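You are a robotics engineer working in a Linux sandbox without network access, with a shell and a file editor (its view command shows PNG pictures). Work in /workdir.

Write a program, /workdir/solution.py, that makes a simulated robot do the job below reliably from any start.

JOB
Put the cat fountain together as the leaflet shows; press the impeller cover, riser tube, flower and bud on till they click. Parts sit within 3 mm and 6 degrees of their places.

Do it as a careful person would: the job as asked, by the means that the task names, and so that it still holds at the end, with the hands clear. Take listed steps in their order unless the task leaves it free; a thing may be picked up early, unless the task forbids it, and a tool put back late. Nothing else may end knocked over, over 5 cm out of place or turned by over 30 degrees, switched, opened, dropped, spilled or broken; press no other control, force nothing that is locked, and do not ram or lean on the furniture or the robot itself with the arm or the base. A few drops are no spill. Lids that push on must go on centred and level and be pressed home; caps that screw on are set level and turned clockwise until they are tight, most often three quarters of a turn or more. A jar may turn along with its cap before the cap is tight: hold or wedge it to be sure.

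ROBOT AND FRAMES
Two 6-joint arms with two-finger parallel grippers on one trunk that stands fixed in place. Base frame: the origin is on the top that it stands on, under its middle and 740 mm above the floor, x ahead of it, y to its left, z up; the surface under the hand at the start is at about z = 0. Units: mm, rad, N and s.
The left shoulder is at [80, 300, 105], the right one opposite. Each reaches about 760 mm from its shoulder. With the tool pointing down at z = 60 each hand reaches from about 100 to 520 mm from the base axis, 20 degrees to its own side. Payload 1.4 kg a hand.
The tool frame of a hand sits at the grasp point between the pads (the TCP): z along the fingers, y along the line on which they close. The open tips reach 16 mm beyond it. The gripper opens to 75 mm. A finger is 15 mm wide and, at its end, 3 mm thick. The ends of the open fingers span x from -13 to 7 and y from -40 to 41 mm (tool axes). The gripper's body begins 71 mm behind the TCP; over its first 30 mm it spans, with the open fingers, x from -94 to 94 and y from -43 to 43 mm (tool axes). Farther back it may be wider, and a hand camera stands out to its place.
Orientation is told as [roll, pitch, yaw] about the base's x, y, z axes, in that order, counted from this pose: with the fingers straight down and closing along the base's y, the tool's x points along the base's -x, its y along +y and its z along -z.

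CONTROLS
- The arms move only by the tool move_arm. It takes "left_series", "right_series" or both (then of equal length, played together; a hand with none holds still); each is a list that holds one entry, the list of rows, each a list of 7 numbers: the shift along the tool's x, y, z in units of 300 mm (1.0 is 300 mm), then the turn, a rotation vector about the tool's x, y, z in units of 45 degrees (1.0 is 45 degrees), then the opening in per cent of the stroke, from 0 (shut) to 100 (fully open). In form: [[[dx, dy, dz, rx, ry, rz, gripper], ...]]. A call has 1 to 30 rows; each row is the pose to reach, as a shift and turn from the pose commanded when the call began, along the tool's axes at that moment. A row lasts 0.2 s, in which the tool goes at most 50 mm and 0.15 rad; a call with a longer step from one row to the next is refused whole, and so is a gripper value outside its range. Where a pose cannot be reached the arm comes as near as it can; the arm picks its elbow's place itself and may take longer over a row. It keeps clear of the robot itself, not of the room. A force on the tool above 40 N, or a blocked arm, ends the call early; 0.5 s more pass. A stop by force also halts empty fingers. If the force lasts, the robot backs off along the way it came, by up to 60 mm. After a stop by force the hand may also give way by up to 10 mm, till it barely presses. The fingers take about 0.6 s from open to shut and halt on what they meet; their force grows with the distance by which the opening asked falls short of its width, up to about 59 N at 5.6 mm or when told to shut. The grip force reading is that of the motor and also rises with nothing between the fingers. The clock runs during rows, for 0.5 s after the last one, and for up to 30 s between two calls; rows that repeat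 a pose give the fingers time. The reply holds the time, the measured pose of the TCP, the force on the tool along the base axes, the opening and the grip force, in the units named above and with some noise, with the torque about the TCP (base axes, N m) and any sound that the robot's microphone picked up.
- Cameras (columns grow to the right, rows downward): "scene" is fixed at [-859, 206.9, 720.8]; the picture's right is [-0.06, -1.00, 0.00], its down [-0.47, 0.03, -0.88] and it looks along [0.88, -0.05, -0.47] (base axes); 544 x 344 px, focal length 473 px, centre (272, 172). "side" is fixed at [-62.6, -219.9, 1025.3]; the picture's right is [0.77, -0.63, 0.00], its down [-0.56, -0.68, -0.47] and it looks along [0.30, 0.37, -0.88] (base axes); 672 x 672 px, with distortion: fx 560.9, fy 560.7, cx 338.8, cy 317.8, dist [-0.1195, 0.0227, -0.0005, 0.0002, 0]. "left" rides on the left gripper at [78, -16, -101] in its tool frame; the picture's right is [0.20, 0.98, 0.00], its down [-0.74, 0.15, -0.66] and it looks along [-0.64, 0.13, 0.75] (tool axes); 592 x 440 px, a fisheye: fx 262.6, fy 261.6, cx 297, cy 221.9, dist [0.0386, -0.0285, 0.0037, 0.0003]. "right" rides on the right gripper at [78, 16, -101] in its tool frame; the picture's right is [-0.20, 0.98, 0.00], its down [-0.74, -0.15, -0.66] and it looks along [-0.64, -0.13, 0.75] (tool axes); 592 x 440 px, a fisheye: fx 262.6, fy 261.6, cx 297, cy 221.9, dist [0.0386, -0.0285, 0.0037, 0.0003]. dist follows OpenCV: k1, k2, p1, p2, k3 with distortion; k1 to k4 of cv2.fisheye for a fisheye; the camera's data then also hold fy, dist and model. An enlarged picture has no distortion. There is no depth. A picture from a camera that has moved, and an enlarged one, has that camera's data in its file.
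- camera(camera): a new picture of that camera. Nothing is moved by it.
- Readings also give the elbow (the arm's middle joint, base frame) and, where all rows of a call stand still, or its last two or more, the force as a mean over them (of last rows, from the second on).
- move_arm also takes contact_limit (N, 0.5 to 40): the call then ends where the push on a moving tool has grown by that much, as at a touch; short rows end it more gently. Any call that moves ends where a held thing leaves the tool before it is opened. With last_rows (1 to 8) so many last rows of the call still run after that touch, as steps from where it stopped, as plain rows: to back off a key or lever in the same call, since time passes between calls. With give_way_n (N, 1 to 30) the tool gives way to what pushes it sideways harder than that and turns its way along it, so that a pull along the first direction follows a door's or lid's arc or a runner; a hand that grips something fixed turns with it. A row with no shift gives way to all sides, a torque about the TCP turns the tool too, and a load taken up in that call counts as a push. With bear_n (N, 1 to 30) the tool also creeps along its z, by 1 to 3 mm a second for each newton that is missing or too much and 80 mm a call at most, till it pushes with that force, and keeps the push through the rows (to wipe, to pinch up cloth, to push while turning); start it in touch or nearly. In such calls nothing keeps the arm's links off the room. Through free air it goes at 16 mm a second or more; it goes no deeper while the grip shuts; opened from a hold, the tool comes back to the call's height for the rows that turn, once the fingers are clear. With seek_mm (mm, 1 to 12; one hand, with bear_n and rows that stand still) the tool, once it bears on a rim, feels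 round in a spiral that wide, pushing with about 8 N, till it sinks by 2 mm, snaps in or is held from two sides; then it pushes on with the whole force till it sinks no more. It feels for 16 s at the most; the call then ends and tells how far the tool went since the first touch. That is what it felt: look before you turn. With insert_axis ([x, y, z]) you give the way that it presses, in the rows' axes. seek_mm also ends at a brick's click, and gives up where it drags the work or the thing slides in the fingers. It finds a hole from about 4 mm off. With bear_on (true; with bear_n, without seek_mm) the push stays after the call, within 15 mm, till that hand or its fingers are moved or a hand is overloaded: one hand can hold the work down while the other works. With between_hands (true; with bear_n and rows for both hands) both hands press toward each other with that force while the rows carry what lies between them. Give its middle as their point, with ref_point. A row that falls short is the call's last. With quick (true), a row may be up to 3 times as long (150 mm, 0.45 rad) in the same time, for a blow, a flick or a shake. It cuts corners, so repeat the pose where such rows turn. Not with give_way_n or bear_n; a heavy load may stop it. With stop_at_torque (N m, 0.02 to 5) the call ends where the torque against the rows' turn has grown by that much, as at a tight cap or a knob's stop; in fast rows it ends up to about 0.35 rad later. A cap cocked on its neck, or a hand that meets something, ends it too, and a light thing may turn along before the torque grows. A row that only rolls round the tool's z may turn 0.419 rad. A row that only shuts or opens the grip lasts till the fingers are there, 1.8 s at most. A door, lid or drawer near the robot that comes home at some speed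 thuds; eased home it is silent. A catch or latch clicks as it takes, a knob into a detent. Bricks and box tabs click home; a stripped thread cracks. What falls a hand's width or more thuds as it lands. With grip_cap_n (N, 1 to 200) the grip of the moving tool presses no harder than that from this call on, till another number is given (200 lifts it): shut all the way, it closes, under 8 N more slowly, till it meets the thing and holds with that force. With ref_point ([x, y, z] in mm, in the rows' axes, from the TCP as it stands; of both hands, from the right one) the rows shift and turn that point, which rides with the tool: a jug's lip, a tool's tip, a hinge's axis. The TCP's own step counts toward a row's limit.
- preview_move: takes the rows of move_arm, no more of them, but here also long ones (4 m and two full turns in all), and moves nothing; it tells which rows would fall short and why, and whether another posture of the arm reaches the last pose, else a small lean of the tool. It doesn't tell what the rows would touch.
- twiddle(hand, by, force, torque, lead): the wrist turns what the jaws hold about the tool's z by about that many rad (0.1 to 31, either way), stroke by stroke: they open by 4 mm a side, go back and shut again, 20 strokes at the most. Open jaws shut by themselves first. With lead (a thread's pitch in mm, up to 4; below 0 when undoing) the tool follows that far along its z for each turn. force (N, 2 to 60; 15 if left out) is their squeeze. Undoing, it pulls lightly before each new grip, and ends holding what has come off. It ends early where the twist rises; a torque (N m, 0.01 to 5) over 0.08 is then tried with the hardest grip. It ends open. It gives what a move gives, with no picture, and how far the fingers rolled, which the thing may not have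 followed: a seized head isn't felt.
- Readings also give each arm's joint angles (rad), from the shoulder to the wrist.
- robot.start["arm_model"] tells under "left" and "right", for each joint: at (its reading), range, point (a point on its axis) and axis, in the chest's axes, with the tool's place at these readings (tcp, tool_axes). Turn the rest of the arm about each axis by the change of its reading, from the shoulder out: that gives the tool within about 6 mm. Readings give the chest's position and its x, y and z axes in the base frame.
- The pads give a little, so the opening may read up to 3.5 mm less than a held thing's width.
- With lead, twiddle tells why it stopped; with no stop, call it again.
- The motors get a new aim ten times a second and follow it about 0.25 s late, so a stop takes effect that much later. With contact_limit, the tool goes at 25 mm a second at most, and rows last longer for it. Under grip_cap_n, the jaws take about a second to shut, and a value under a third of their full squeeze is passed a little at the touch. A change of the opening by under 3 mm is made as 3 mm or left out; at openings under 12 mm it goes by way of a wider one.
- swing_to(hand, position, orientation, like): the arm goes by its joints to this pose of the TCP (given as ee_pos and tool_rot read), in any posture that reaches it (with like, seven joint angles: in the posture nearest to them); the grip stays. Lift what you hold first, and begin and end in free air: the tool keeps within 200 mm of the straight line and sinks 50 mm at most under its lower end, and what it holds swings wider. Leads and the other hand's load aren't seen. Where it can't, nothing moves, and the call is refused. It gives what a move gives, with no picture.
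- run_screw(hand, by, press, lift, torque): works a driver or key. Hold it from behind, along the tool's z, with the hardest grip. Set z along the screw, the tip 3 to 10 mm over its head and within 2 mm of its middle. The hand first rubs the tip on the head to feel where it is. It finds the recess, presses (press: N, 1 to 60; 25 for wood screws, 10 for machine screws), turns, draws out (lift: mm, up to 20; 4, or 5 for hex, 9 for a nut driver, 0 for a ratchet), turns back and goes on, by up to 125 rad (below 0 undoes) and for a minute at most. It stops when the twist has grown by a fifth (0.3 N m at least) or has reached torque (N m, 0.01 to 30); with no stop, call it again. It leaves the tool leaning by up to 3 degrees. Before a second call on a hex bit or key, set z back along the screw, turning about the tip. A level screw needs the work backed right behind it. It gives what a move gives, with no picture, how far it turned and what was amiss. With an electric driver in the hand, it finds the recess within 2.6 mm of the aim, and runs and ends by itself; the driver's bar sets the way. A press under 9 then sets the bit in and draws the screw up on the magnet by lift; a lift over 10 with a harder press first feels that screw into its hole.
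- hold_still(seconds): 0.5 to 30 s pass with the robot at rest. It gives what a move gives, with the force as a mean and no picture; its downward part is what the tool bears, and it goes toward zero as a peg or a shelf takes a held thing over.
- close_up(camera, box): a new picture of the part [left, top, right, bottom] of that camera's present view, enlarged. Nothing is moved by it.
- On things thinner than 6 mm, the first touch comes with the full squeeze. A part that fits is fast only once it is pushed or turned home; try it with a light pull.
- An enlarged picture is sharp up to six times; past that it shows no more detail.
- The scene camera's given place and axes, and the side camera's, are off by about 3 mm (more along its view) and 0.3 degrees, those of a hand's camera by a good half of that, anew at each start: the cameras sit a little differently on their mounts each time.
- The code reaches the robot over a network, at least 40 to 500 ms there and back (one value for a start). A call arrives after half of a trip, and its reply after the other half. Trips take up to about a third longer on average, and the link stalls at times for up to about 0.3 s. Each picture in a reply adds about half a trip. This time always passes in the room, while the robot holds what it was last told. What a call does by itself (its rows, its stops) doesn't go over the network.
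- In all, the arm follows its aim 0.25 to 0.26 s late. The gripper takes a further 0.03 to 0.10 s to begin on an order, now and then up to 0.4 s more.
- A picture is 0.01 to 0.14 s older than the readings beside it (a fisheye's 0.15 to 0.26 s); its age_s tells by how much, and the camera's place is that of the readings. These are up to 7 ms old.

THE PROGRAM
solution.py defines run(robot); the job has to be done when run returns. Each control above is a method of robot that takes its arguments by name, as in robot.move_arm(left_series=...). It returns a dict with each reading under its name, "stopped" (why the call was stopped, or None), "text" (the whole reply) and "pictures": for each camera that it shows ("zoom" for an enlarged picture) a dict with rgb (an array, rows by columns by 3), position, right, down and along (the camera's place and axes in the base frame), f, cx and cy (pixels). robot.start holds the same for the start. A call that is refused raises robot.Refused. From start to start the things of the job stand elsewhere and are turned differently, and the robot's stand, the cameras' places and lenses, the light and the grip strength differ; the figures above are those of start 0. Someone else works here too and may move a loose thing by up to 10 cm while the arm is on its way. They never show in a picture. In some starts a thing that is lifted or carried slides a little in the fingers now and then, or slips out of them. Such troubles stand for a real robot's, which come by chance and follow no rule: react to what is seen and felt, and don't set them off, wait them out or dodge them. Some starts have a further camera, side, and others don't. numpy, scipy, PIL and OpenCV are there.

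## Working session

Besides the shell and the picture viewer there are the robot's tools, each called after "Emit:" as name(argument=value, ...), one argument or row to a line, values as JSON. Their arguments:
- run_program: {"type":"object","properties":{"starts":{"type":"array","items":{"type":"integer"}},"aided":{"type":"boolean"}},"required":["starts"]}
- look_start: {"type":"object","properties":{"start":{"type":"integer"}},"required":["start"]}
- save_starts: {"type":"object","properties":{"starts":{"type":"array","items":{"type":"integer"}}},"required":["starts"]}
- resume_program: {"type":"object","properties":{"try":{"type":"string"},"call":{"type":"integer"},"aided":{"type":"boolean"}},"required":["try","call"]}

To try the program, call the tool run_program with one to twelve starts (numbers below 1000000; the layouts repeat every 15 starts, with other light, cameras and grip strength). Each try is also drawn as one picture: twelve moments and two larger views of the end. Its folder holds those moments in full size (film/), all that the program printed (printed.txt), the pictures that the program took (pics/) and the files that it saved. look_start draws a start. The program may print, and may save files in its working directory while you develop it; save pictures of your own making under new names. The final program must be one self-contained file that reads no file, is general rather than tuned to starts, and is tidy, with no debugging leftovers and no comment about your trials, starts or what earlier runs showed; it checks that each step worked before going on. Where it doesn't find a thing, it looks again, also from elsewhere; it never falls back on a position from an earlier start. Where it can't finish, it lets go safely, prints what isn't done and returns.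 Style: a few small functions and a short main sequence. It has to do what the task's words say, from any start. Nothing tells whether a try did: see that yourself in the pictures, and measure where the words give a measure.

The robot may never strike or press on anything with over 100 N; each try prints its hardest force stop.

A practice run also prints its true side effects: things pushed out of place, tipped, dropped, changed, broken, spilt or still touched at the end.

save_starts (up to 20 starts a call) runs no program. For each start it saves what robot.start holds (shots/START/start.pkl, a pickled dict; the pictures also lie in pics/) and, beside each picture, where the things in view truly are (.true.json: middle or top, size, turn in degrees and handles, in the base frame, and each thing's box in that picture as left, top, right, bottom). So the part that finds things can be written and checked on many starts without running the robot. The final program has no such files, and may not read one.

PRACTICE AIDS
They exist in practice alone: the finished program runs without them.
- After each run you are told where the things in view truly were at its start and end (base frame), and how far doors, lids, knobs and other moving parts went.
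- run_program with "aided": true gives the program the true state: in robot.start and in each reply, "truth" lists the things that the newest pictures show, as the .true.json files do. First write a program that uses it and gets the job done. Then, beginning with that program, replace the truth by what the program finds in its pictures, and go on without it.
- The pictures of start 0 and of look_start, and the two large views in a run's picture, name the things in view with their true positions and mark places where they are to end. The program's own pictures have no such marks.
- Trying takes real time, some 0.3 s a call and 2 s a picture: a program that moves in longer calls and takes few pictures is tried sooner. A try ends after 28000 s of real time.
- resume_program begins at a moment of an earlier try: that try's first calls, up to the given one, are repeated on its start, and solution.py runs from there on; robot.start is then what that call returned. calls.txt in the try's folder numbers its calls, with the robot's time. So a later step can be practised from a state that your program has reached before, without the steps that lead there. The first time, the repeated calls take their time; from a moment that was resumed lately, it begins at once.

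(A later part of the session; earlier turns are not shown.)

```bash
cd /workdir && cat src/c_parts.py src/d_see.py
```

```text
# ---------------------------------------------------------------- the parts

def slab(length, width, corner, low, high, wall=0, x=0, y=0, yaw=0, dome=0):
    """An upright prism with rounded corners, hollow if it has a wall. One without height is a marking."""
    return [(x, y, yaw, length / 2 - corner, width / 2 - corner, corner, low, high, wall or np.inf, dome)]


def disc(radius, low, high, inner=0, x=0, dome=0):
    return slab(2 * radius, 2 * radius, radius, low, high, inner and radius - inner, x, dome=dome)


def around(count, shape, centre=0, phase=0):
    """Copies of the shape, evenly spaced round a point on the x axis."""
    return [(*apply(place(centre, yaw=turn), np.array([x, y, 0]))[:2], yaw + turn, *rest)
            for x, y, yaw, *rest in shape for turn in (np.arange(count) + phase) * 2 * np.pi / count]


def sieve(z):
    return around(2, disc(1.8, z, z, x=54) + around(6, disc(1.8, z, z, x=9), 54) + around(12, disc(1.8, z, z, x=18), 54))


SHAPES = {
    'basin': slab(190, 150, 29.5, 0, 96, 4) + slab(182, 142, 25.5, 0, 8)
    + around(2, slab(6, 87, 0, 8, 66.5, x=88) + slab(37, 6, 0, 8, 66.5, y=68))
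    + around(2, slab(3, 50, 0, 8, 16, x=39.4) + slab(29, 3, 0, 8, 16, x=26.4, y=23.5) + slab(29, 3, 0, 8, 16, x=26.4, y=-23.5), -21),
    'pump': slab(74, 42, 5.2, 0, 30) + disc(11.9, 30, 35.4, 7.2, x=-15) + disc(6, 30, 42.1, x=21) + disc(3.9, 44.1, 44.1, x=21),
    'impeller': disc(6.7, 1, 17.3) + disc(9.8, 17.3, 19.4) + disc(3, 19.4, 28) + around(3, slab(19.55, 1.5, 0, 19.4, 28)),
    'cover': disc(16, 0, 18.7) + disc(15.5, 18.7, 20.6) + around(6, disc(1.4, 20.8, 20.8, x=5)) + around(12, disc(1.4, 20.8, 20.8, x=10.5)),
    'sleeve': disc(23.5, 0.5, 23.5, 16.7),
    'tube': disc(9, 0, 94, 6.3),
    'deck': slab(179, 139, 24, 0, 4) + disc(16, 4, 22, 9.6) + around(2, disc(27.7, 4, 9, 25.5, x=54)) + sieve(4.2),
    'filter': disc(24.4, 0, 15.5) + disc(21, 16.2, 16.2) + disc(5.2, 16.3, 16.3),
    'dish': slab(192, 152, 30, 9.1, 16, 2) + slab(194, 154, 31, 6, 9.1) + disc(15.7, 9.1, 25, 10) + sieve(9.2),
    'flower': disc(13, 0, 15) + disc(16, 15, 19) + around(8, disc(9.5, 15, 19, x=17.5), phase=0.5)
    + disc(6, 19, 27) + disc(4.4, 29, 29),
    'bud': disc(11.5, 0, 18, dome=8.5),
    'leaflet': slab(282, 1, 0, 0, 420, x=-48, y=132.5, yaw=1.221) + slab(282, 1, 0, 0, 420, x=48, y=132.5, yaw=-1.221),
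    'stand': slab(130, 60, 0, 0, 5.5) + disc(10, 5.5, 12.5, 7.2, x=-32) + disc(5, 5.5, 24, x=32),
}


def depth(shape, points):
    """How far the points lie outside the shape."""
    px, py, pz = np.moveaxis(points, -1, 0)[..., None]
    x, y, yaw, a, b, r, low, high, wall, dome = shape[shape[:, 7] > shape[:, 6]].T
    u = abs((px - x) * np.cos(yaw) + (py - y) * np.sin(yaw)) - a
    v = abs((py - y) * np.cos(yaw) - (px - x) * np.sin(yaw)) - b
    side = np.hypot(np.maximum(u, 0), np.maximum(v, 0)) + np.minimum(np.maximum(u, v), 0) - r
    u, v = np.maximum(side, -side - wall), np.maximum(low - pz, pz - high + dome)
    return (np.hypot(np.maximum(u, 0), np.maximum(v, 0)) + np.minimum(np.maximum(u, v), 0)).min(-1)


def rim(a, b, r, count):
    """Points round a rounded rectangle, each with the way out."""
    for k in range(count):
        out, then = (np.array([np.cos(t), np.sin(t), 0]) for t in (k + np.array([0.5, 1.5])) * 2 * np.pi / count)
        corner, run = np.sign(out) * [a, b, 0], (np.sign(then) - np.sign(out)) * [a, b, 0]
        if r or count > 40:
            yield corner + r * out, out
        for share in np.linspace(0, 1, int(1.6 * norm(run) ** 0.5) + 2)[1:-1] if count <= 40 else ():
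            yield corner + r * unit(out + then) + share * run, unit(out + then)


def outline(shape):
    """Points on a shape's sharp edges, with their direction, and on its sides, with the way that these face."""
    found, none = [], np.zeros(3)
    for x, y, yaw, a, b, r, low, high, wall, dome in shape:
        own = []
        for radius, sign in [(r, 1), (r - wall, -1)][:1 + (wall < np.inf)]:
            for p, out in rim(a, b, radius, 4 * int(np.clip(radius, 1, 10))):
                for z, inward in {high: -1, low: 1}.items() if not dome else [(low, 1)]:
                    own.append((p + z * UP, np.cross(UP, out), none, sign * out + inward * UP))
        for p, out in rim(a, b, r, 48):
            own += [(p + z * UP, none, out, out) for z in np.linspace(low, high - dome, int(1.6 * (high - low) ** 0.5))[1:-1]]
            own += [(p * np.cos(t) + (high - dome + dome * np.sin(t)) * UP, none,
                     unit(dome * np.cos(t) * out + r * np.sin(t) * UP), out) for t in np.arange(0.04, 1.5, 0.07) if dome]
        found += list(apply(place(yaw=yaw), np.array(own)) + [(x, y, 0), none, none, none])
    points, along, facing, beside = np.array(found).transpose(1, 0, 2)
    bare = depth(shape, points + 0.3 * beside) > 0
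    return points[bare], along[bare], facing[bare]


class Part:
    """A thing in the room: its shape and where it is."""

    def __init__(self, kind, T, shape=None):
        self.kind, self.pose, self.shape = kind, T, np.array(shape or SHAPES[kind], float)
        self.outline = outline(self.shape)
        self.height = self.shape[:, 7].max()
        self.radius = norm(self.outline[0] - self.height / 2 * UP, axis=1).max()

    def at(self, T):
        twin = copy.copy(self)
        twin.pose = T
        return twin

    def middle(self):
        return apply(self.pose, self.height / 2 * UP)


def distance(parts, points, most=60):
    """How far each point lies from the nearest of the parts."""
    least = np.full(points.shape[:-1], float(most))
    for part in parts:
        near = norm(points - part.middle(), axis=-1) < part.radius + most
        if near.any():
            least[near] = np.minimum(least[near], depth(part.shape, apply(inv(part.pose), points[near])))
    return least


def in_sight(parts, points, eye):
    """Which of the points no part hides from the eye."""
    gone, free = np.full(len(points), 0.7), np.ones(len(points), bool)
    way, length = unit(eye - points), norm(eye - points, axis=1)
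    for _ in range(40):
        on = np.flatnonzero(free & (gone < length))
        if not len(on):
            break
        gap = distance(parts, points[on] + way[on] * gone[on, None])
        free[on], gone[on] = gap > -0.08, gone[on] + np.maximum(gap, 1 + 0.04 * gone[on])
    return free


# ---------------------------------------------------------------- measuring

def edges_in(view, part, parts):
    """The part's edge points that the view shows, and their directions, in the part's frame."""
    points, along, facing = part.outline
    sight = unit(apply(inv(part.pose), view.pose[:3, 3]) - points)
    keep = np.flatnonzero(abs((facing * sight).sum(1)) <= np.where(facing[:, 2] > 0, 0.04, 0.066 * norm(sight[:, :2], axis=1)))
    keep = keep[view.shows(apply(part.pose, points[keep]))]
    keep = keep[in_sight(parts, apply(part.pose, points[keep]), view.pose[:3, 3])]
    return points[keep], (along + np.cross(facing, sight))[keep]


def trace(view, part, parts, reach):
    """Seeks up to reach mm across each of the part's edges for the four strongest steps in colour.

    Returns how each edge point moves with the part's pose, the steps' offsets (mm) and weights, and a pixel's size.
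    """
    points, along = edges_in(view, part, parts)
    spots = view.project(apply(part.pose, points))
    along = unit(view.project(apply(part.pose, points + 0.01 * along)) - spots)
    across = along[:, ::-1] * [1, -1]
    slope = np.stack([((view.project(apply(part.pose, points + 0.01 * e)) - spots) * across).sum(1) for e in np.eye(3)], 1)
    pixel, slope = 0.01 / norm(slope, axis=1), unit(slope)
    step = np.maximum(reach / 30 / pixel, 0.4)[:, None]
    image = view.tones(0.6 * max(np.median([*step.flat, 1]), 1.2))
    line = spots[:, None] + (step * np.arange(-32, 33))[..., None] * across[:, None]
    colour = sum(sample(image, line + k * (np.maximum(step, 1) * along)[:, None]) for k in (-1.5, 0, 1.5)) / 3
    change = norm(colour[:, 2:] - colour[:, :-2], axis=2)
    before, here, after = change[:, :-2], change[:, 1:-1], change[:, 2:]
    offset = (np.arange(-30, 31) + 0.5 * (after - before) / np.maximum(2 * here - before - after, 1e-6)) * step
    weight = here ** 2 / (here ** 2 + 0.2 ** 2) * (here > before) * (here >= after) * (abs(offset) < reach / pixel[:, None] + 2)
    best = np.argsort(-weight, axis=1)[:, :4]
    return (np.c_[slope, np.cross(points, slope)], np.take_along_axis(offset, best, 1) * pixel[:, None],
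            np.take_along_axis(weight, best, 1), pixel)


def likeness(part, view, parts, moves, blur):
    """For each of the moves of the part (twists in its frame), how well the view's edges run along its own."""
    points, along = edges_in(view, part, parts)
    points, along = points[::1 + len(points) // 250], along[::1 + len(points) // 250]
    turns = Rotation.from_rotvec(moves[:, 3:]).as_matrix().transpose(0, 2, 1)
    spots, ahead = (view.project(apply(part.pose, p @ turns + moves[:, None, :3])) for p in (points, points + 0.01 * along))
    size = max(blur * view.lens['f'] / norm(part.middle() - view.pose[:3, 3]), 0.7)
    grain = sample(cv2.GaussianBlur(view.grain(), (0, 0), size), spots) * size
    return ((grain @ [1, -1j]) * (unit(ahead - spots) @ [1, 1j]) ** 2).real.sum(1)


def fit(part, views, parts, spread, frame=None):
    """Moves the part till its edges lie on those in the views. Returns the share of them that is found there.

    spread tells how far it may be off: mm along and degrees about the axes of frame (its own, if none is given).
    """
    start, rng, parts = part.pose, np.random.default_rng(0), [part] + [p for p in parts if p is not part]
    F = np.eye(4) if frame is None else inv(start) @ frame
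    basis = np.array([twist(F @ pose(*(1e-4 * e).reshape(2, 3)) @ inv(F)) * 1e4
                      for e in np.diag(np.r_[spread[:3], np.radians(spread[3:])])]).T
    doubt, best = max(*spread[:3], np.radians(max(spread[3:5])) * part.radius), np.zeros((1, 6))
    for share in (1, 0.3, 0.1)[:2 + (doubt > 2.5)]:
        tries = np.vstack([best, (best + share * rng.normal(size=(1 + int(2000 / len(views) / len(best)), *best.shape))).reshape(-1, 6)])
        score = sum(likeness(part, view, parts, tries @ basis.T, max(doubt * share / 3, 0.25)) for view in views)
        best = tries[np.argsort(score.max() * (tries ** 2).sum(1) / 100 - score)[:10]]
    x = best[0]
    part.pose = start @ pose(*(basis @ x).reshape(2, 3))
    for reach in (2.5, 1):
        slope, offset, weight, pixel = (np.concatenate(v) for v in zip(*(trace(v, part, parts, reach) for v in views)))
        if len(pixel) < 12:
            part.pose = start
            return 0
        slope = slope @ np.array([twist(inv(part.pose) @ start @ pose(*(basis @ (x + 1e-4 * e)).reshape(2, 3))) for e in np.eye(6)]).T * 1e4
        offset, width = offset + (slope @ x)[:, None], np.hypot(reach / 12, 0.6 * pixel)
        for blur in (4, 4, 3, 3, 2, 2, 2, 2, 3):
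            share = weight / (1 + ((offset - (slope @ x)[:, None]) / (blur * width[:, None])) ** 2) ** 2
            target, trust = offset[np.arange(len(share)), share.argmax(1)], share.max(1) / width ** 2 / 6
            x = np.linalg.solve(slope.T * trust @ slope + np.eye(6), slope.T @ (trust * target))
        part.pose = start @ pose(*(basis @ x).reshape(2, 3))
    return share.max(1).mean()


def matches(views):
    """Features that two views share: the two views' numbers and the two rays, for each."""
    sift, features, found = cv2.SIFT_create(1200, contrastThreshold=0.02), [], []
    for view in views:
        keys, codes = sift.detectAndCompute(cv2.cvtColor(view.rgb, cv2.COLOR_RGB2GRAY), None)
        ways = rays(view.lens, np.array([key.pt for key in keys]) - 0.25)
        keep = view.shows(apply(view.pose, ways))
        features.append((ways[keep], np.sqrt(codes / codes.sum(1, keepdims=True))[keep]))
    for (i, (u, a)), (j, (v, b)) in itertools.combinations(enumerate(features), 2):
        if min(len(u), len(v)) < 8:
            continue
        alike = a @ b.T
        other, (second, first) = alike.argmax(1), 1 - np.sort(alike, 1)[:, -2:].T
        v = v[other]
        skew = np.cross(u @ views[i].pose[:3, :3].T, v @ views[j].pose[:3, :3].T) @ unit((views[i].pose - views[j].pose)[:3, 3])
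        good = (first < 0.6 * second) & (alike.argmax(0)[other] == np.arange(len(u))) & (abs(skew) < 0.2)
        found += [(i, j, p, q) for p, q in zip(u[good], v[good])]
    return [np.array(column) for column in zip(*found)]


def calibrate(arms, views):
    """Finds the arms' errors: those with which the rays to shared features meet."""
    i, j, u, v = matches(views)
    crowd = 1 + np.bincount(i * len(views) + j)[i * len(views) + j] / 15

    def misses(x):
        for arm, sizes in zip(arms, x.reshape(2, -1)):
            arm.correct(sizes)
        for view in views:
            view.pose = view.arm.hand(view.links) @ view.arm.mount
        C = np.array([view.pose for view in views])
        p, q, base = np.einsum('nab,nb->na', C[i, :3, :3], u), np.einsum('nab,nb->na', C[j, :3, :3], v), (C[i] - C[j])[:, :3, 3]
        return (np.cross(p, q) * base).sum(1) / np.hypot(norm(np.cross(base, p), axis=1), norm(np.cross(base, q), axis=1))

    x = np.zeros(36)
    for scale in np.r_[np.geomspace(0.08, 0.002, 22), [0.002] * 4]:
        miss = misses(x)
        slope = np.array([misses(x + 1e-4 * e) - miss for e in np.eye(36)]) * 1e4
        trust = 1 / (1 + (miss / scale) ** 2) ** 2 / scale ** 2 / crowd
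        x -= np.linalg.solve(slope * trust @ slope.T + np.eye(36), slope @ (trust * miss) + x)
    return int((abs(misses(x)) < 0.003).sum())
```

```bash
cd /workdir && cat src/e_plan.py src/f_find.py
```

```text
# ---------------------------------------------------------------- planning

# Where a part is gripped: the spot (x, y, height of the fingertips), the width there, the force, the headings that fit.
# A rough hold serves only to fetch the part from afar.
Hold = collections.namedtuple('Hold', 'spot width force headings rough', defaults=((0,), False))
HOLDS = {
    'pump': [Hold((0, 0, 13), 42, 40, (0, 180)), Hold((9, 0, 13), 42, 40, (180,)), Hold((21, 0, 31.5), 12, 55, range(0, 360, 20), True)],
    'impeller': [Hold((0, 0, 17), 19.5, 25)],
    'cover': [Hold((0, 0, 5), 32, 50)],
    'sleeve': [Hold((0, 0, 7), 47, 3)],
    'tube': [Hold((0, 0, 34), 18, 55)],
    'deck': [Hold((0, 0, 9.5), 32, 55, range(0, 180, 15))],
    'filter': [Hold((0, 0, 6), 49, 25)],
    'dish': [Hold((0, 0, 11.5), 32, 55, range(0, 180, 15))],
    'flower': [Hold((0, 0, 20), 12, 55), Hold((0, 0, 8), 53, 30, rough=True)],
    'bud': [Hold((0, 0, 2.5), 23, 50)],
}
TURNS = {'pump': 1, 'deck': 2, 'dish': 2, 'basin': 1, 'stand': 1}     # how many ways round a part fits; the others are round
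Grasp = collections.namedtuple('Grasp', 'arm pose width force rough cost')


def grasps(arm, kind):
    """The ways to hold a part that stands upright, with the hand's pose in the part's frame."""
    for spot, width, force, headings, rough in HOLDS[kind]:
        for heading, tilt in itertools.product(headings, (0, 6, 12, 18, 24, 32, 40, 46, 50, 53, -10, -20, -30, -40)):
            t = np.radians(tilt)
            for short in (0, 0.12 * width, 0.24 * width)[:1 + 2 * (tilt >= 50)]:
                G = place(*spot, np.radians(heading)) @ pose((-short, 0, 8 * np.cos(t) + 6 * abs(np.sin(t))), (0, -t, 0))
                yield Grasp(arm, G @ place(z=8), width, force, rough or abs(tilt) > 32, (tilt / 15) ** 2 + 4 * rough + short)


def gap(width):
    return min(width + 18, 75)


def crowding(arm, q, T, balls, things):
    """How near the arm comes to the things and the table with its hand at T; infinite if it touches."""
    hand, links = np.c_[apply(T, balls[:, :3]), balls[:, 3]], arm.arm_balls(q)
    own, other = np.vstack([hand, links]), arm.other.parked
    room = np.minimum(distance(things, own[:, :3], 70), own[:, 2])
    room = np.minimum(room, (cdist(own[:, :3], other[:, :3]) - other[:, 3] - 15).min(1))
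    room[:len(hand)] = np.minimum(room[:len(hand)], cdist(hand[:, :3], links[:3, :3]).min(1) - 45)
    room -= own[:, 3]
    return np.inf if room.min() < 0 else 12 * np.exp(-(room + 14 * (norm(own[:, :3] - T[:3, 3], axis=1) < 45)).min() / 7)


def strain(q):
    """How near a posture lies to the ends of the wrist's travel and of the arm's reach."""
    return (q[5] / 1.8) ** 4 + q[4] ** 2 + 4 * np.exp((q[3] - LIMITS[1, 3]) / 0.08) + 30 * np.exp(-(q[2] + 1.33) / 0.15)


def best_turn(grasp, part, T, lift, things):
    """The best of the hand's poses that hold the part at T, as (cost, pose); it has to be free to rise by lift."""
    arm, best, balls, count = grasp.arm, (np.inf, None), grasp.arm.hand_balls(gap(grasp.width)), TURNS.get(part.kind, 24)
    things = [thing for thing in things if thing is not part] + [part.at(T)]
    for k in range(count):
        hand = T @ place(yaw=2 * np.pi * k / count) @ grasp.pose
        poses, cost = [place(z=z) @ hand for z in (lift, 0)], 0
        for P in poses:
            q = arm.solve(P, 0.045)
            cost += np.inf if q is None else strain(q)
            cost += crowding(arm, q, P, balls, things) if cost < best[0] else np.inf
            if cost >= best[0]:
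                break
        else:
            best = cost, hand
    return best


def options(candidates, part, T, lift, things):
    """Those of the numbered grasps that work at T, each with its cost and the hand's pose."""
    found = {k: best_turn(grasp, part, T, lift, things) for k, grasp in candidates.items()}
    return {k: way for k, way in found.items() if way[1] is not None}


def hover(arm, T, height):
    """The pose that far above T, or as far above as the arm gets."""
    return next((place(z=z) @ T for z in np.arange(height, 0, -2) if arm.solve(place(z=z) @ T, 0.01) is not None), T)


def column(arm, T, balls, level):
    """Postures that raise the hand from T till all of it is above the level, leaning outward where it has to."""
    path = []
    for _ in range(60):
        if (apply(T, balls[:, :3])[:, 2] - balls[:, 3]).min() > level:
            break
        q = arm.solve(place(z=15) @ T)
        if q is None:
            T = pose(T[:3, 3], 0.04 * unit(np.cross((T - arm.foot)[:3, 3], UP))) @ pose(-T[:3, 3]) @ T
        else:
            T, path = place(z=15) @ T, path + [q]
    return path


def route(arm, goal, things):
    """Postures that lead up and over everything, and those that then lead down to the goal."""
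    balls, rng = arm.hand_balls(max(arm.grip, arm.opening)), np.random.default_rng(0)
    if arm.load:
        points = apply(arm.held, arm.load.outline[0][::1 + len(arm.load.outline[0]) // 150])
        balls, things = np.vstack([balls, np.c_[points, 0 * points[:, 0]]]), [thing for thing in things if thing is not arm.load]

    def crowd(q):
        return crowding(arm, q, arm.hand(arm.links(q)), balls, things)

    def climb(T):
        path = column(arm, T, balls, max(apply(p.pose, p.height * UP)[2] for p in things if p.height < 100) + 25)
        return [q for k, q in itertools.takewhile(lambda step: step[0] < 2 or crowd(step[1]) < np.inf, enumerate(path))]

    if arm.solve(goal, 0) is None:
        raise Trouble('the %s arm does not reach' % arm.name)
    up, down = [arm.q] + climb(arm.hand()), climb(goal)[::-1] + [arm.solve(goal, 0)]
    a, b = up[-1], down[0]
    ends = [(q, min(crowd(q), 12)) for q in (a, b)]
    for attempt in range(400):
        pull, scatter = rng.random() * min(attempt / 8, 1) * np.array([0, 1, 1, 1, 1, 0]), min(attempt / 200, 0.5)
        stops = [a, *(q + pull * (PARK - q) + scatter * rng.normal(size=6) for q in (0.85 * a + 0.15 * b, 0.15 * a + 0.85 * b)), b]
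        stops[1:3] = np.clip(stops[1:3], LIMITS[0] + 0.03, LIMITS[1] - 0.03)
        path = [q for u, v in zip(stops, stops[1:]) for q in between(u, v, 0.6)]
        if all(crowd(q) <= max(0.5 + attempt / 100, *(1.2 * c for end, c in ends if norm(q - end) < 0.25), 0) for q in path[:-1]):
            return up[1:] + path, down[1:]
    raise Trouble('the %s arm finds no free way' % arm.name)


def free_spots(part, things, near):
    """Poses on the table with room for the part, the roomy ones near the given point first."""
    points = grid(np.arange(120, 560, 25), np.arange(-500, 501, 25), [8])
    size = norm(part.outline[0][:, :2], axis=1).max()
    room = distance([thing for thing in things if thing is not part], points, size + 50) - size
    order = np.argsort(norm(points - near, axis=1) - 6 * room)
    taken = []
    for point in points[order][room[order] > 15]:
        if all(norm(point - other) > 45 for other in taken):
            taken.append(point)
            yield from (place(*point[:2], 0, yaw_of(part.pose) + turn) for turn in (0, 1, -1, 2, -2)[:5 if part.kind in TURNS else 1])


def plan(arms, part, seat, lift, things):
    """The next carry on the part's way to its seat: the grasp, the hand's pose, and a stop on the table if one is needed."""
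    every = dict(enumerate(grasp for arm in arms for grasp in grasps(arm, part.kind)))
    last = options({k: g for k, g in every.items() if not g.rough}, part, seat, lift, things)
    first = options(every, part, part.pose, 30, things)
    if not first or not last:
        raise Trouble('no hand reaches the %s' % (part.kind if last else 'place of the ' + part.kind))

    def cheapest(a, b, weight):
        return min([(a[k][0] + b[k][0] + weight * every[k].cost, k) for k in a if k in b], default=(np.inf, None))

    (cost, choice), stop = cheapest(first, last, 3), None
    least = DETOUR + min(way[0] + every[k].cost for k, way in first.items()) + min(way[0] + 3 * every[k].cost for k, way in last.items())
    for count, spot in enumerate(free_spots(part, things, 0.7 * seat[:3, 3] + 0.3 * part.pose[:3, 3])):
        if cost < least + 1 + count / 3:
            break
        useful = [sorted(ways, key=lambda k: ways[k][0] + weight * every[k].cost)[:10] for ways, weight in ((first, 1), (last, 3))]
        there = options({k: every[k] for k in useful[0] + useful[1]}, part, spot, 30, things)
        (to, k), (on, _) = cheapest(first, there, 1), cheapest(there, last, 3)
        if DETOUR + to + on < cost:
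            cost, choice, stop = DETOUR + to + on, k, spot
    if choice is None:
        raise Trouble('there is no way to bring the %s to its place' % part.kind)
    return every[choice], first[choice][1], stop


DETOUR = 8
PARK = np.array([0.6, -0.4, 0.15, -0.15, 0, 0])
SURVEY = [(0, -0.1, -0.2, -0.15, 0, 0), (0.6, -0.47, 0.28, -0.31, 0.1, -1.1), (0.16, -0.33, -0.27, -0.12, 0.17, -1.9),
          (-0.76, -0.2, 0.25, -0.2, 0.67, -1.9), (-0.6, -0.2, 0, -0.15, -0.3, -0.3), (-0.34, -0.26, 0.07, -0.23, 0.26, 1.2),
          (0.6, -0.3, 0.2, -0.2, -0.6, 1.85), (-0.55, 0.5, -1.08, -0.12, 0.21, 1.9), (-0.83, -0.06, 0, -0.3, -0.27, 1.85),
          (-0.89, -0.03, 0.06, -0.28, 0.37, 1.6)]
# gates: the heights over its seat at which a part has to get past a rim.
Step = collections.namedtuple('Step', 'kind host seat gates clicks', defaults=(False,))
STEPS = [Step('pump', 'basin', (-21, 0, 8), [8]), Step('impeller', 'pump', (-15, 0, 19), [16.5]),
         Step('cover', 'pump', (-15, 0, 30), [17, 5.5], True), Step('sleeve', 'cover', (0, 0, 0), [21]),
         Step('tube', 'pump', (21, 0, 30), [14], True), Step('deck', 'tube', (0, 0, 28), [62, 30]),
         Step('filter', 'deck', (-54, 0, 4), [5]), Step('filter', 'deck', (54, 0, 4), [5]),
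         Step('dish', 'tube', (0, 0, 52), [33, 6]), Step('flower', 'tube', (0, 0, 80), [14], True),
         Step('bud', 'flower', (0, 0, 19), [10], True)]
TRUNK = disc(50, 0, 70) + disc(34, 70, 600)
FOOT = slab(76, 204, 0, 0, 22) + disc(55, 22, 150)


# ---------------------------------------------------------------- finding

# The logarithms of red to green, green to blue and green, less those of the table's wood.
WOOD, PALE, BLACK, BLUE, GREEN, YELLOW, SKY = range(7)
PALETTE = np.array([(0, 0, 0), (-0.22, -0.31, 0.35), (-0.22, -0.32, -0.75), (-0.68, -0.72, -0.1), (-0.58, 0.55, 0),
                    (-0.04, 0.75, 0.5), (-0.42, -0.4, 0.5)])
LOOKS = {'basin': (88, PALE), 'dish': (10, PALE, SKY, BLACK), 'deck': (3, PALE, SKY), 'tube': (50, GREEN), 'stand': (3, SKY),
         'pump': (17, BLACK), 'filter': (10, BLACK), 'flower': (17, PALE), 'sleeve': (17, BLUE), 'cover': (10, PALE),
         'bud': (10, YELLOW), 'impeller': (17, PALE), 'leaflet': (3, PALE)}     # the height at which each shows best; its colours


def tint(rgb):
    return np.log(rgb + 6.0) @ [[1, 0, 0], [-1, 1, 1], [0, -1, 0]]


def wood_tint(views):
    points = grid(np.arange(100, 500, 15), np.arange(-400, 400, 15), [0])
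    tints = np.vstack([tint(sample(view.rgb, view.project(points[view.shows(points)]))) for view in views])
    return np.median(tints[tints[:, :2].sum(1) > 0.45], axis=0)


class Chart:
    """A map of the table: which colours the views show at each spot, at any height."""

    def __init__(self, views, low=(-120, -900), high=(930, 900), cell=3):
        self.views, self.cell, self.layers = views, cell, {}
        self.area = np.dstack(np.meshgrid(*(np.arange(a, b, cell) for a, b in zip(low, high)), [0.0], indexing='ij'))
        scale = np.array([1, 0.7, 0.15])
        self.colours = [cdist((tint(view.rgb).reshape(-1, 3) - view.arm.wood) * scale, PALETTE * scale).argmin(1)
                        .reshape(view.rgb.shape[:2]) for view in views]
        wood = cv2.morphologyEx(np.uint8(self.layer(3)[..., WOOD] > 0.5), cv2.MORPH_OPEN, np.ones((7, 7)))
        border = max(cv2.findContours(wood, cv2.RETR_EXTERNAL, cv2.CHAIN_APPROX_SIMPLE)[0], key=cv2.contourArea)
        self.table = stamp(0 * wood, border[:, 0, ::-1])

    def layer(self, z):
        if z not in self.layers:
            points = self.area.reshape(-1, 3) + z * UP
            votes = np.zeros((len(points), len(PALETTE)), np.float32)
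            for view, colours in zip(self.views, self.colours):
                shown = np.flatnonzero(view.shows(points))
                column, row = np.rint(view.project(points[shown])).astype(int).T
                votes[shown, colours[row, column]] += (norm(points[shown] - view.pose[:3, 3], axis=1) / 400) ** -3
            self.layers[z] = (votes / (votes.sum(1, keepdims=True) + 0.2)).reshape(*self.area.shape[:2], -1)
        return self.layers[z]

    def guesses(self, part, z, colours, others, count):
        """The likeliest poses of a part that rests as this one does: its colour within its outline, bare wood around."""
        layer, taken = self.layer(z), np.zeros(self.area.shape[:2], np.uint8)
        for thing in others:
            stamp(taken, (apply(thing.pose, thing.outline[0]) - self.area[0, 0]) / self.cell)
        bare = np.maximum(np.minimum(layer[..., WOOD] * 3, 1), taken)
        filled = self.table * (1 - bare) * np.minimum(layer[..., colours].sum(2) * 3, 1)
        size, band = int(part.radius / self.cell) + 8, np.ones((2 * round(8 / self.cell) + 1,) * 2)
        turns = [0] if part.kind not in TURNS and lean_of(part.pose) < 1 else np.arange(0, np.pi, max(6 / part.radius, 0.05))
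        scores = []
        for turn in turns:
            inside = stamp(np.zeros((2 * size + 1,) * 2, np.float32), apply(place(yaw=turn) @ part.pose, part.outline[0]) / self.cell + size)
            beside = cv2.dilate(inside, band) - inside
            scores.append(cv2.filter2D(filled, -1, inside / inside.sum()) ** 2 * cv2.filter2D(bare, -1, beside / beside.sum()) ** 3)
        score, turn = np.max(scores, 0), np.take(turns, np.argmax(scores, 0))
        for _ in range(count):
            best = np.unravel_index(score.argmax(), score.shape)
            yield score[best], place(*self.area[best], turn[best]) @ part.pose
            score[norm(self.area - self.area[best], axis=2) < part.radius] = -1


def stamp(image, points):
    return cv2.fillConvexPoly(image, cv2.convexHull(np.int32(points[:, 1::-1] * 16)), 1, shift=4)


def best_views(part, views, things, count):
    def worth(view):
        return len(edges_in(view, part, [part] + things)[0]) / norm(part.middle() - view.pose[:3, 3]) ** 2

    return sorted(views, key=worth)[-count:]


def find(kind, chart, things):
    """The part of that kind that the chart and its views show best, or None."""
    best, (z, *colours) = (0.02, None), LOOKS[kind]
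    model = Part(kind, {'tube': place(z=6), 'leaflet': pose((0, 210, 0), (np.pi / 2, 0, 0))}.get(kind, place()))
    for score, T in chart.guesses(model, z, colours, things, 4):
        if score * 0.7 < best[0]:
            break
        views = best_views(model.at(T), chart.views, things, 4)
        for turn in (0, np.pi)[:1 + (TURNS.get(kind) == 1)]:
            part = model.at(T @ place(yaw=turn))
            share = fit(part, views, things, (5, 2, 15, 0.3, 2, 0.3) if kind == 'leaflet' else (5, 5, 1.5, 0.3, 0.3, SPIN.get(kind, 3)))
            if (share > SURE or kind == 'leaflet') and score * share ** 2 > best[0]:
                best = score * share ** 2, part
    return best[1]
```

```bash
cd /workdir && cat src/g_act.py; cat sol_dev.py harness.py
```

```text
# ---------------------------------------------------------------- the work

SPIN = {'impeller': 25, 'cover': 25, 'flower': 20, 'tube': 0}   # degrees by which the pattern on a round part may be off
SURE = 0.42                                            # share of its edges that shows where a part truly is
SEARCH = [(0, 0), (0, 0), (1.2, 0), (-1.2, 0), (0, 1.2), (0, -1.2)]


class Job:
    """The two arms and what they know of the things on the table."""

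    def __init__(self, robot):
        self.arms = [Arm(robot, name) for name in ('left', 'right')]
        self.things = [Part('trunk', place(), TRUNK)] + [Part('foot', arm.foot, FOOT) for arm in self.arms]
        self.seated, self.fresh = [], False
        for arm, arm.other in (self.arms, self.arms[::-1]):
            arm.swing(arm.q + [0, -0.15, -0.05, 0, 0, 0])
            self.park(arm, [PARK * arm.mirror])

    def loose(self, kind=None):
        return [thing for thing in self.things if thing.kind in LOOKS and kind in (None, thing.kind) and thing not in self.seated]

    def park(self, arm, path=None):
        if abs(arm.q - PARK * arm.mirror).max() > 0.05:
            arm.follow(path or sum(route(arm, arm.hand(arm.links(PARK * arm.mirror)), self.things), []))
        balls = arm.hand_balls(75)
        arm.parked = np.vstack([np.c_[apply(arm.hand(), balls[:, :3]), balls[:, 3]], arm.arm_balls(arm.q)])

    def tour(self, arm):
        """Pictures from all round the table."""
        views, arm.grip = [], 75
        for q in SURVEY:
            arm.follow([q * arm.mirror])
            views.append(arm.look())
        self.park(arm, [PARK * arm.mirror])
        arm.wood = wood_tint(views)
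        return views

    def missing(self, thing, views):
        """Whether the views show the thing's place without it."""
        others = [other for other in self.things if other is not thing]
        if thing.kind == 'leaflet' or sum(len(edges_in(view, thing, self.things)[0]) for view in views) < 0.1 * len(thing.outline[0]):
            return False
        return fit(thing.at(thing.pose), views, others, (3, 3, 1.5, 0.3, 0.3, SPIN.get(thing.kind, 1.5))) < SURE

    def survey(self):
        """Looks the table over, and finds what is not known yet or no longer where it was."""
        views = [view for arm in self.arms if not arm.load for view in self.tour(arm)]
        if not self.loose():
            calibrate(self.arms, views)
        basin, chart = self.loose('basin'), Chart(views)
        for thing in self.loose():
            if self.missing(thing, best_views(thing, views, self.things, 3)):
                self.things.remove(thing)
        for kind in LOOKS:
            for _ in range(1 + (kind == 'filter') - sum(thing.kind == kind for thing in self.things)):
                self.things += filter(None, [find(kind, chart, self.things)])
                note('found', kind, self.things[-1].kind == kind and twist(self.things[-1].pose))
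        if basin and self.loose('basin'):
            for part in self.seated:
                part.pose = self.loose('basin')[0].pose @ inv(basin[0].pose) @ part.pose
        self.fresh = True

    def travel(self, arm, goal):
        """Goes over everything to above the goal, sees that nothing there has been moved, and goes down to it."""
        self.park(arm.other)
        over, down = route(arm, goal, self.things)
        arm.follow(over)
        view = arm.look()
        for thing in self.loose():
            if thing is not arm.load and norm((thing.pose - goal)[:2, 3]) < thing.radius + 120 and self.missing(thing, [view]):
                raise Trouble('the %s is not where it was' % thing.kind)
        arm.follow(down or [arm.q])

    def locate(self, arm, part, spread, lean=0.4):
        """Measures the part's pose anew, if it shows. What is put together moves as one."""
        view, before = arm.look(part.middle(), part.radius + 3 * spread), part.at(part.pose)
        if lean_of(part.pose) < 2:
            part.pose = place(*part.pose[:3, 3], yaw_of(part.pose))
        if fit(part, [view], self.things, (spread, spread, min(spread, 2), lean, lean, SPIN.get(part.kind, 1.5))) < SURE:
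            part.pose = before.pose
            return False
        whole = self.loose('basin') + self.seated
        move = part.pose @ inv(before.pose) if part.kind == 'basin' else pose(part.middle() - before.middle())
        for other in whole if part in whole else ():
            other.pose = other.pose if other is part else move @ other.pose
        return True

    def pick(self, part, grasp, hand):
        arm, planned = grasp.arm, part.pose

        def goal():
            return (part.pose if part.kind in TURNS else unspun(part.pose, planned)) @ inv(planned) @ hand

        arm.grip = gap(grasp.width)
        self.travel(arm, hover(arm, hand, max(part.height + 30 - grasp.pose[2, 3], 35)))
        if not self.locate(arm, part, 4):
            raise Trouble('the %s is not where it was' % part.kind)
        arm.follow(arm.line(place(z=2) @ goal(), 6))
        self.locate(arm, part, 1.5)
        arm.nudge(goal(), -8 * UP, 0.8)
        arm.fingers(0, grip_cap_n=grasp.force)
        note('gripped', arm.opening, twist(inv(goal()) @ arm.hand())[:3])
        if not 0.6 * grasp.width < arm.opening < grasp.width + 4:
            raise Trouble('the fingers did not get hold of the %s' % part.kind)
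        arm.load, arm.grasp, arm.held = part, grasp, gripped(inv(arm.hand()) @ part.pose, grasp)
        arm.follow(arm.line(hover(arm, arm.hand(), 30), 6))

    def check_load(self, arm):
        """Measures how the part lies in the fingers."""
        part, before = arm.load, arm.held
        view = arm.look(part.middle(), part.radius + 8)
        if part.kind == 'sleeve':
            view.pose = arm.hand() @ np.diag([1, arm.grasp.width / arm.opening, 1, 1]) @ inv(arm.hand()) @ view.pose
        fits = []
        for spread in (1.5, 1, 1.5, 0.5, 2.5, 2), (4, 1, 4, 2, 8, 8):
            if not fits or fits[0][0] < 0.65:
                twin = part.at(part.pose)
                others = [thing for thing in self.things if thing.kind == 'basin']
                fits.append((fit(twin, [view], others, spread, arm.hand() @ place(z=-8)), twin.pose))
        share, T = max(fits, key=lambda found: found[0])
        if share < SURE:
            raise Trouble('the %s has shifted in the fingers' % part.kind)
        part.pose, arm.held = T, inv(arm.hand()) @ T
        note('held', twist(arm.held @ inv(before)) * [1, 1, 1, 57, 57, 57])

    def release(self, arm):
        arm.rest()
        part, arm.load = arm.load, None
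        arm.fingers(gap(arm.grasp.width))
        arm.follow(column(arm, arm.hand(), arm.hand_balls(arm.grip), part.pose[2, 3] + part.height + 15) or [arm.q])

    def sink(self, arm, goal, force, enough=-2.5):
        """Lowers the hand till the load meets something or is low enough. Returns how far above the goal it then is."""
        for _ in range(30):
            before = (arm.hand() - goal)[2, 3]
            if before < enough:
                break
            text = arm.follow(arm.line(place(z=max(before - 6, enough - 2)) @ goal, 1.6), force)
            note('  sink', (arm.hand() - goal)[:3, 3], np.array(arm.reply[arm.name + '_ft_force']), sounds(text))
            if before - (arm.hand() - goal)[2, 3] < 0.8:
                break
        return (arm.hand() - goal)[2, 3]

    def set_down(self, arm, spot):
        part = arm.load
        hand = best_turn(arm.grasp, part, spot, 30, self.things)[1]
        hand = place(*spot[:3, 3], yaw_of(hand @ arm.held)) @ inv(arm.held)
        self.travel(arm, hover(arm, hand, 30))
        arm.follow(arm.line(place(z=4) @ hand, 6))
        self.sink(arm, hand, 0.5)
        self.release(arm)
        part.pose = place(*part.pose[:2, 3], 0, yaw_of(part.pose))

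    def lookout(self, arm, goal, host):
        """A pose near the goal from which the load does not hide its host."""
        balls, others = arm.hand_balls(arm.opening), [thing for thing in self.things if thing is not arm.load]
        mouth = apply(host.pose, host.height * UP) + 12 * unit(grid((-1, 0, 1), (-1, 0, 1), [0])) + UP
        for shift in sorted(grid(*[np.arange(-150, 151, 15)] * 2, (14, 30)), key=norm) if host.kind == 'tube' else ():
            T = pose(shift) @ goal
            q, load = arm.solve(T), arm.load.at(T @ arm.held)
            if (q is not None and apply(inv(T), mouth)[:, 0].max() < 0 and in_sight([load], mouth, (T @ arm.mount)[:3, 3]).all()
                    and distance(others, apply(load.pose, load.outline[0])).min() > 10 and crowding(arm, q, T, balls, others) < 4):
                return T
        return hover(arm, goal, 40)

    def thread(self, arm, mouth, depth):
        """Brings the load past a rim that it meets at this pose. Returns by how much it had to go aside."""
        part, bias = arm.load, np.zeros(3)
        twisted = 0.006 if part.kind in TURNS else 0.1
        for dx, dy in SEARCH:
            aside = pose(bias + (dx, dy, 0))
            goal, tip = arm.holding(aside @ mouth), arm.held[:3, 3]
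            arm.nudge(goal, tip, 0.3, twisted, 3)
            for size in (0, 5, 9):
                before = (arm.hand() - goal)[2, 3] if size else -1
                arm.stir(goal, tip, size, twisted)
                note('  dip', dx, dy, size, (part.pose - mouth)[:3, 3], lean_of(part.pose), np.array(arm.reply[arm.name + '_ft_force']))
                if (arm.hand() - goal)[2, 3] < before - 0.7 and self.sink(arm, goal, 2, -depth) < -depth:
                    return aside
            self.check_load(arm)
            ray, height = part.pose[:3, 3] - (arm.hand() @ arm.mount)[:3, 3], (part.pose - mouth)[2, 3]
            if height < -depth:
                return aside
            bias = ray / ray[2] * np.clip(height, -2, 2) / 2
            arm.follow(arm.line(arm.holding(place(z=max(height, 0) + 5) @ mouth), 2))
        raise Trouble('the %s does not go into its place' % part.kind)

    def press(self, arm, goal):
        """Presses ever harder till the part clicks."""
        for force in (14, 21, 27, 32):
            text = arm.follow(arm.line(place(z=(arm.hand() - goal)[2, 3] - 2) @ goal, 1.5), force)
            note('  press', force, twist(inv(goal) @ arm.hand()) * [1, 1, 1, 57, 57, 57], np.array(arm.reply[arm.name + '_ft_force']), sounds(text))
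            if 'snap' in text or 'click' in text:
                return True
        return False

    def insert(self, arm, step, host):
        part = arm.load
        hand = best_turn(arm.grasp, part, host.pose @ pose(step.seat), step.gates[0] + 10, self.things)[1]
        if hand is None:
            raise Trouble('the %s arm does not reach the place of the %s' % (arm.name, part.kind))
        yaw = yaw_of(inv(host.pose) @ hand @ arm.held)

        def seat(height):
            return host.pose @ place(z=height) @ place(*step.seat, np.pi * round(yaw / np.pi) if part.kind in TURNS else yaw)

        self.travel(arm, self.lookout(arm, arm.holding(seat(step.gates[0])), host))
        self.check_load(arm)
        if part.kind in ('deck', 'dish'):
            basin = self.loose('basin')[0]
            self.locate(arm, basin, 3)
            host.pose = unspun(host.pose, basin.pose)
        if not self.locate(arm, host, 4):
            raise Trouble('the %s is not where it was' % host.kind)
        arm.follow(arm.line(arm.holding(seat(step.gates[0] + 10)), 12))
        for gate in step.gates:
            arm.follow(arm.line(arm.holding(seat(gate + 4)), 2))
            if host.kind != 'tube':
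                self.locate(arm, host, 0.7)
            aside = self.thread(arm, seat(gate), min(5, 0.6 * gate))
        self.sink(arm, arm.holding(aside @ seat(0)), 2)
        fast = not step.clicks or self.press(arm, arm.holding(aside @ seat(0)))
        self.release(arm)
        found = self.locate(arm, part, 2, 1.5)
        off = inv(seat(0)) @ part.pose
        note('off', twist(off) * [1, 1, 1, 57, 57, 57])
        if not (fast and found and norm(off[:3, 3]) < 4 and lean_of(off) < 4 and (part.kind not in TURNS or abs(yaw_of(off)) < 0.07)):
            raise Trouble('the %s does not sit in its place' % part.kind)

    def fit_part(self, step):
        part = next(iter(self.loose(step.kind)), None)
        host = next((thing for thing in self.things if thing.kind == step.host), None)
        if not part or not host:
            raise Trouble('the %s is not to be seen' % (step.host if part else step.kind))
        for _ in range(4):
            grasp, hand, stop = plan(self.arms, part, host.pose @ pose(step.seat), step.gates[0] + 20, self.things)
            note('==', part.kind, grasp.arm.name, lean_of(grasp.pose), stop is not None and stop[:2, 3])
            self.pick(part, grasp, hand)
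            if stop is None:
                self.insert(grasp.arm, step, host)
                return self.seated.append(part)
            self.set_down(grasp.arm, stop)
        raise Trouble('the %s does not come within reach of its place' % part.kind)

    def recover(self):
        """Draws the hands back, looks the table over and puts down what is still held."""
        for arm in self.arms:
            if not arm.load and not arm.grip:
                arm.fingers(min(arm.opening + 18, 75))
            self.park(arm)
            arm.swing(arm.q)
        self.survey()
        for arm in self.arms:
            if arm.load:
                spots = free_spots(arm.load, self.things, np.array([300, 100 * arm.side, 0]))
                self.set_down(arm, next(spot for spot in spots if best_turn(arm.grasp, arm.load, spot, 30, self.things)[1] is not None))


def unspun(T, like):
    """The pose turned about its own z till it is most like the other."""
    return T @ place(yaw=-yaw_of(inv(like) @ T))


def gripped(held, grasp):
    """Where a part comes to lie in the hand as the fingers centre it."""
    held = pose(turn=(np.arcsin(held[1, 2]), 0, 0)) @ held
    held[1, 3] = inv(grasp.pose)[1, 3]
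    return held


def sounds(text):
    return [line for line in text.split('\n') if not line.startswith(('left', 'right', 'chest', 'time'))]


def note(*words):
    pass
import sys
sys.path.insert(0,'/workdir')
from fountain import *
import harness as H
def run(robot):
    robot,job=H.begin(robot,open('/workdir/ck.txt').read().strip())
    if not job:
        job=Job(robot);job.survey()
    bad=0
    while len(job.seated)<len(STEPS):
        step=STEPS[len(job.seated)];H.save(job)
        try:job.fit_part(step)
        except Trouble as e:
            print('TROUBLE',e);bad+=1
            if bad>0:break
            job.recover();continue
        t=H.tr(step.kind,job.seated[-1].middle())
        if t and t['tilt']>4:break
"""dev harness: logging, checkpoints, overlays"""
import sys,os,pickle,time,traceback,cv2,numpy as np,dev,fountain as F
S={}
def note(*w): print(S['r'].n,*[round(float(x),2) if isinstance(x,(float,np.floating)) else x for x in w])
def tr(kind,near):
    ts=[t for n,ts in S['r'].truth.items() for t in ts if dev.NAMES.get(n)==kind]
    return min(ts,key=lambda t:np.linalg.norm(near-t['centre'])) if ts else None
def patch():
    F.note=note;fit=F.fit
    def fit2(part,views,parts,spread,*a,**k):
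        if views[0].lens.get('model')=='fisheye':
            q=fit(part,views,parts,spread,*a,**k)
            if spread[0]==3 and q<.5:note('  check',part.kind,q,len(views))
            return q
        b=part.pose;q=fit(part,views,parts,spread,*a,**k);t=tr(part.kind,part.middle())
        note('  fit',part.kind,q,'moved',F.twist(F.inv(b)@part.pose)*[1,1,1,57,57,57],*(('err',part.middle()-t['centre'],'true',t['centre'],t['tilt']) if t else ()))
        v=views[-1];pickle.dump(dict(n=S['r'].n,kind=part.kind,q=q,pose=part.pose,before=b,spread=spread,cam=v.pose,clear=np.packbits(v.clear),lens=dev.pack({'pictures':{0:v.lens}}),truth=t,held=bool(a),hand=v.arm.hand(),others=[(p.kind,p.pose) for p in parts if p is not part and p.kind in F.SHAPES]),open('fits.pkl','ab'))
        cv2.imwrite('f%03d_%s.jpg'%(S['r'].n,part.kind),dev.overlay(views[-1],[part]+[p for p in parts if p is not part],only=[part],gamma=.7));return q
    F.fit=fit2
class P(pickle.Pickler):
    def persistent_id(s,o): return 'r' if o is S['r'] else None
class U(pickle.Unpickler):
    def persistent_load(s,i): return S['r']
def save(job):
    with open('ck%03d.pkl'%S['r'].n,'wb') as f:P(f).dump((job,S['r'].n,S['r'].truth,dev.pack(S['r'].start)))
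def begin(robot,ck=None):
    sys.stdout=open('out.txt','w',buffering=1);np.set_printoptions(precision=1);S['r']=r=dev.Logged(robot);patch()
    if robot.start['time_s']>0:
        C=[U(open('/workdir/runs/'+c,'rb')).load() for c in ck.split()]
        job,r.n,r.truth,st=C[0];r.start=dev.unpack(st)
        for p in job.things:
            if p.kind in F.SHAPES:p.__init__(p.kind,p.pose)
        return r,job
    return r,None
def truth_parts(r):
    return [F.Part(dev.NAMES[n],dev.tpose(t),F.LEAFLET if n=='leaflet' else None) for n,ts in r.truth.items() for t in ts]
```

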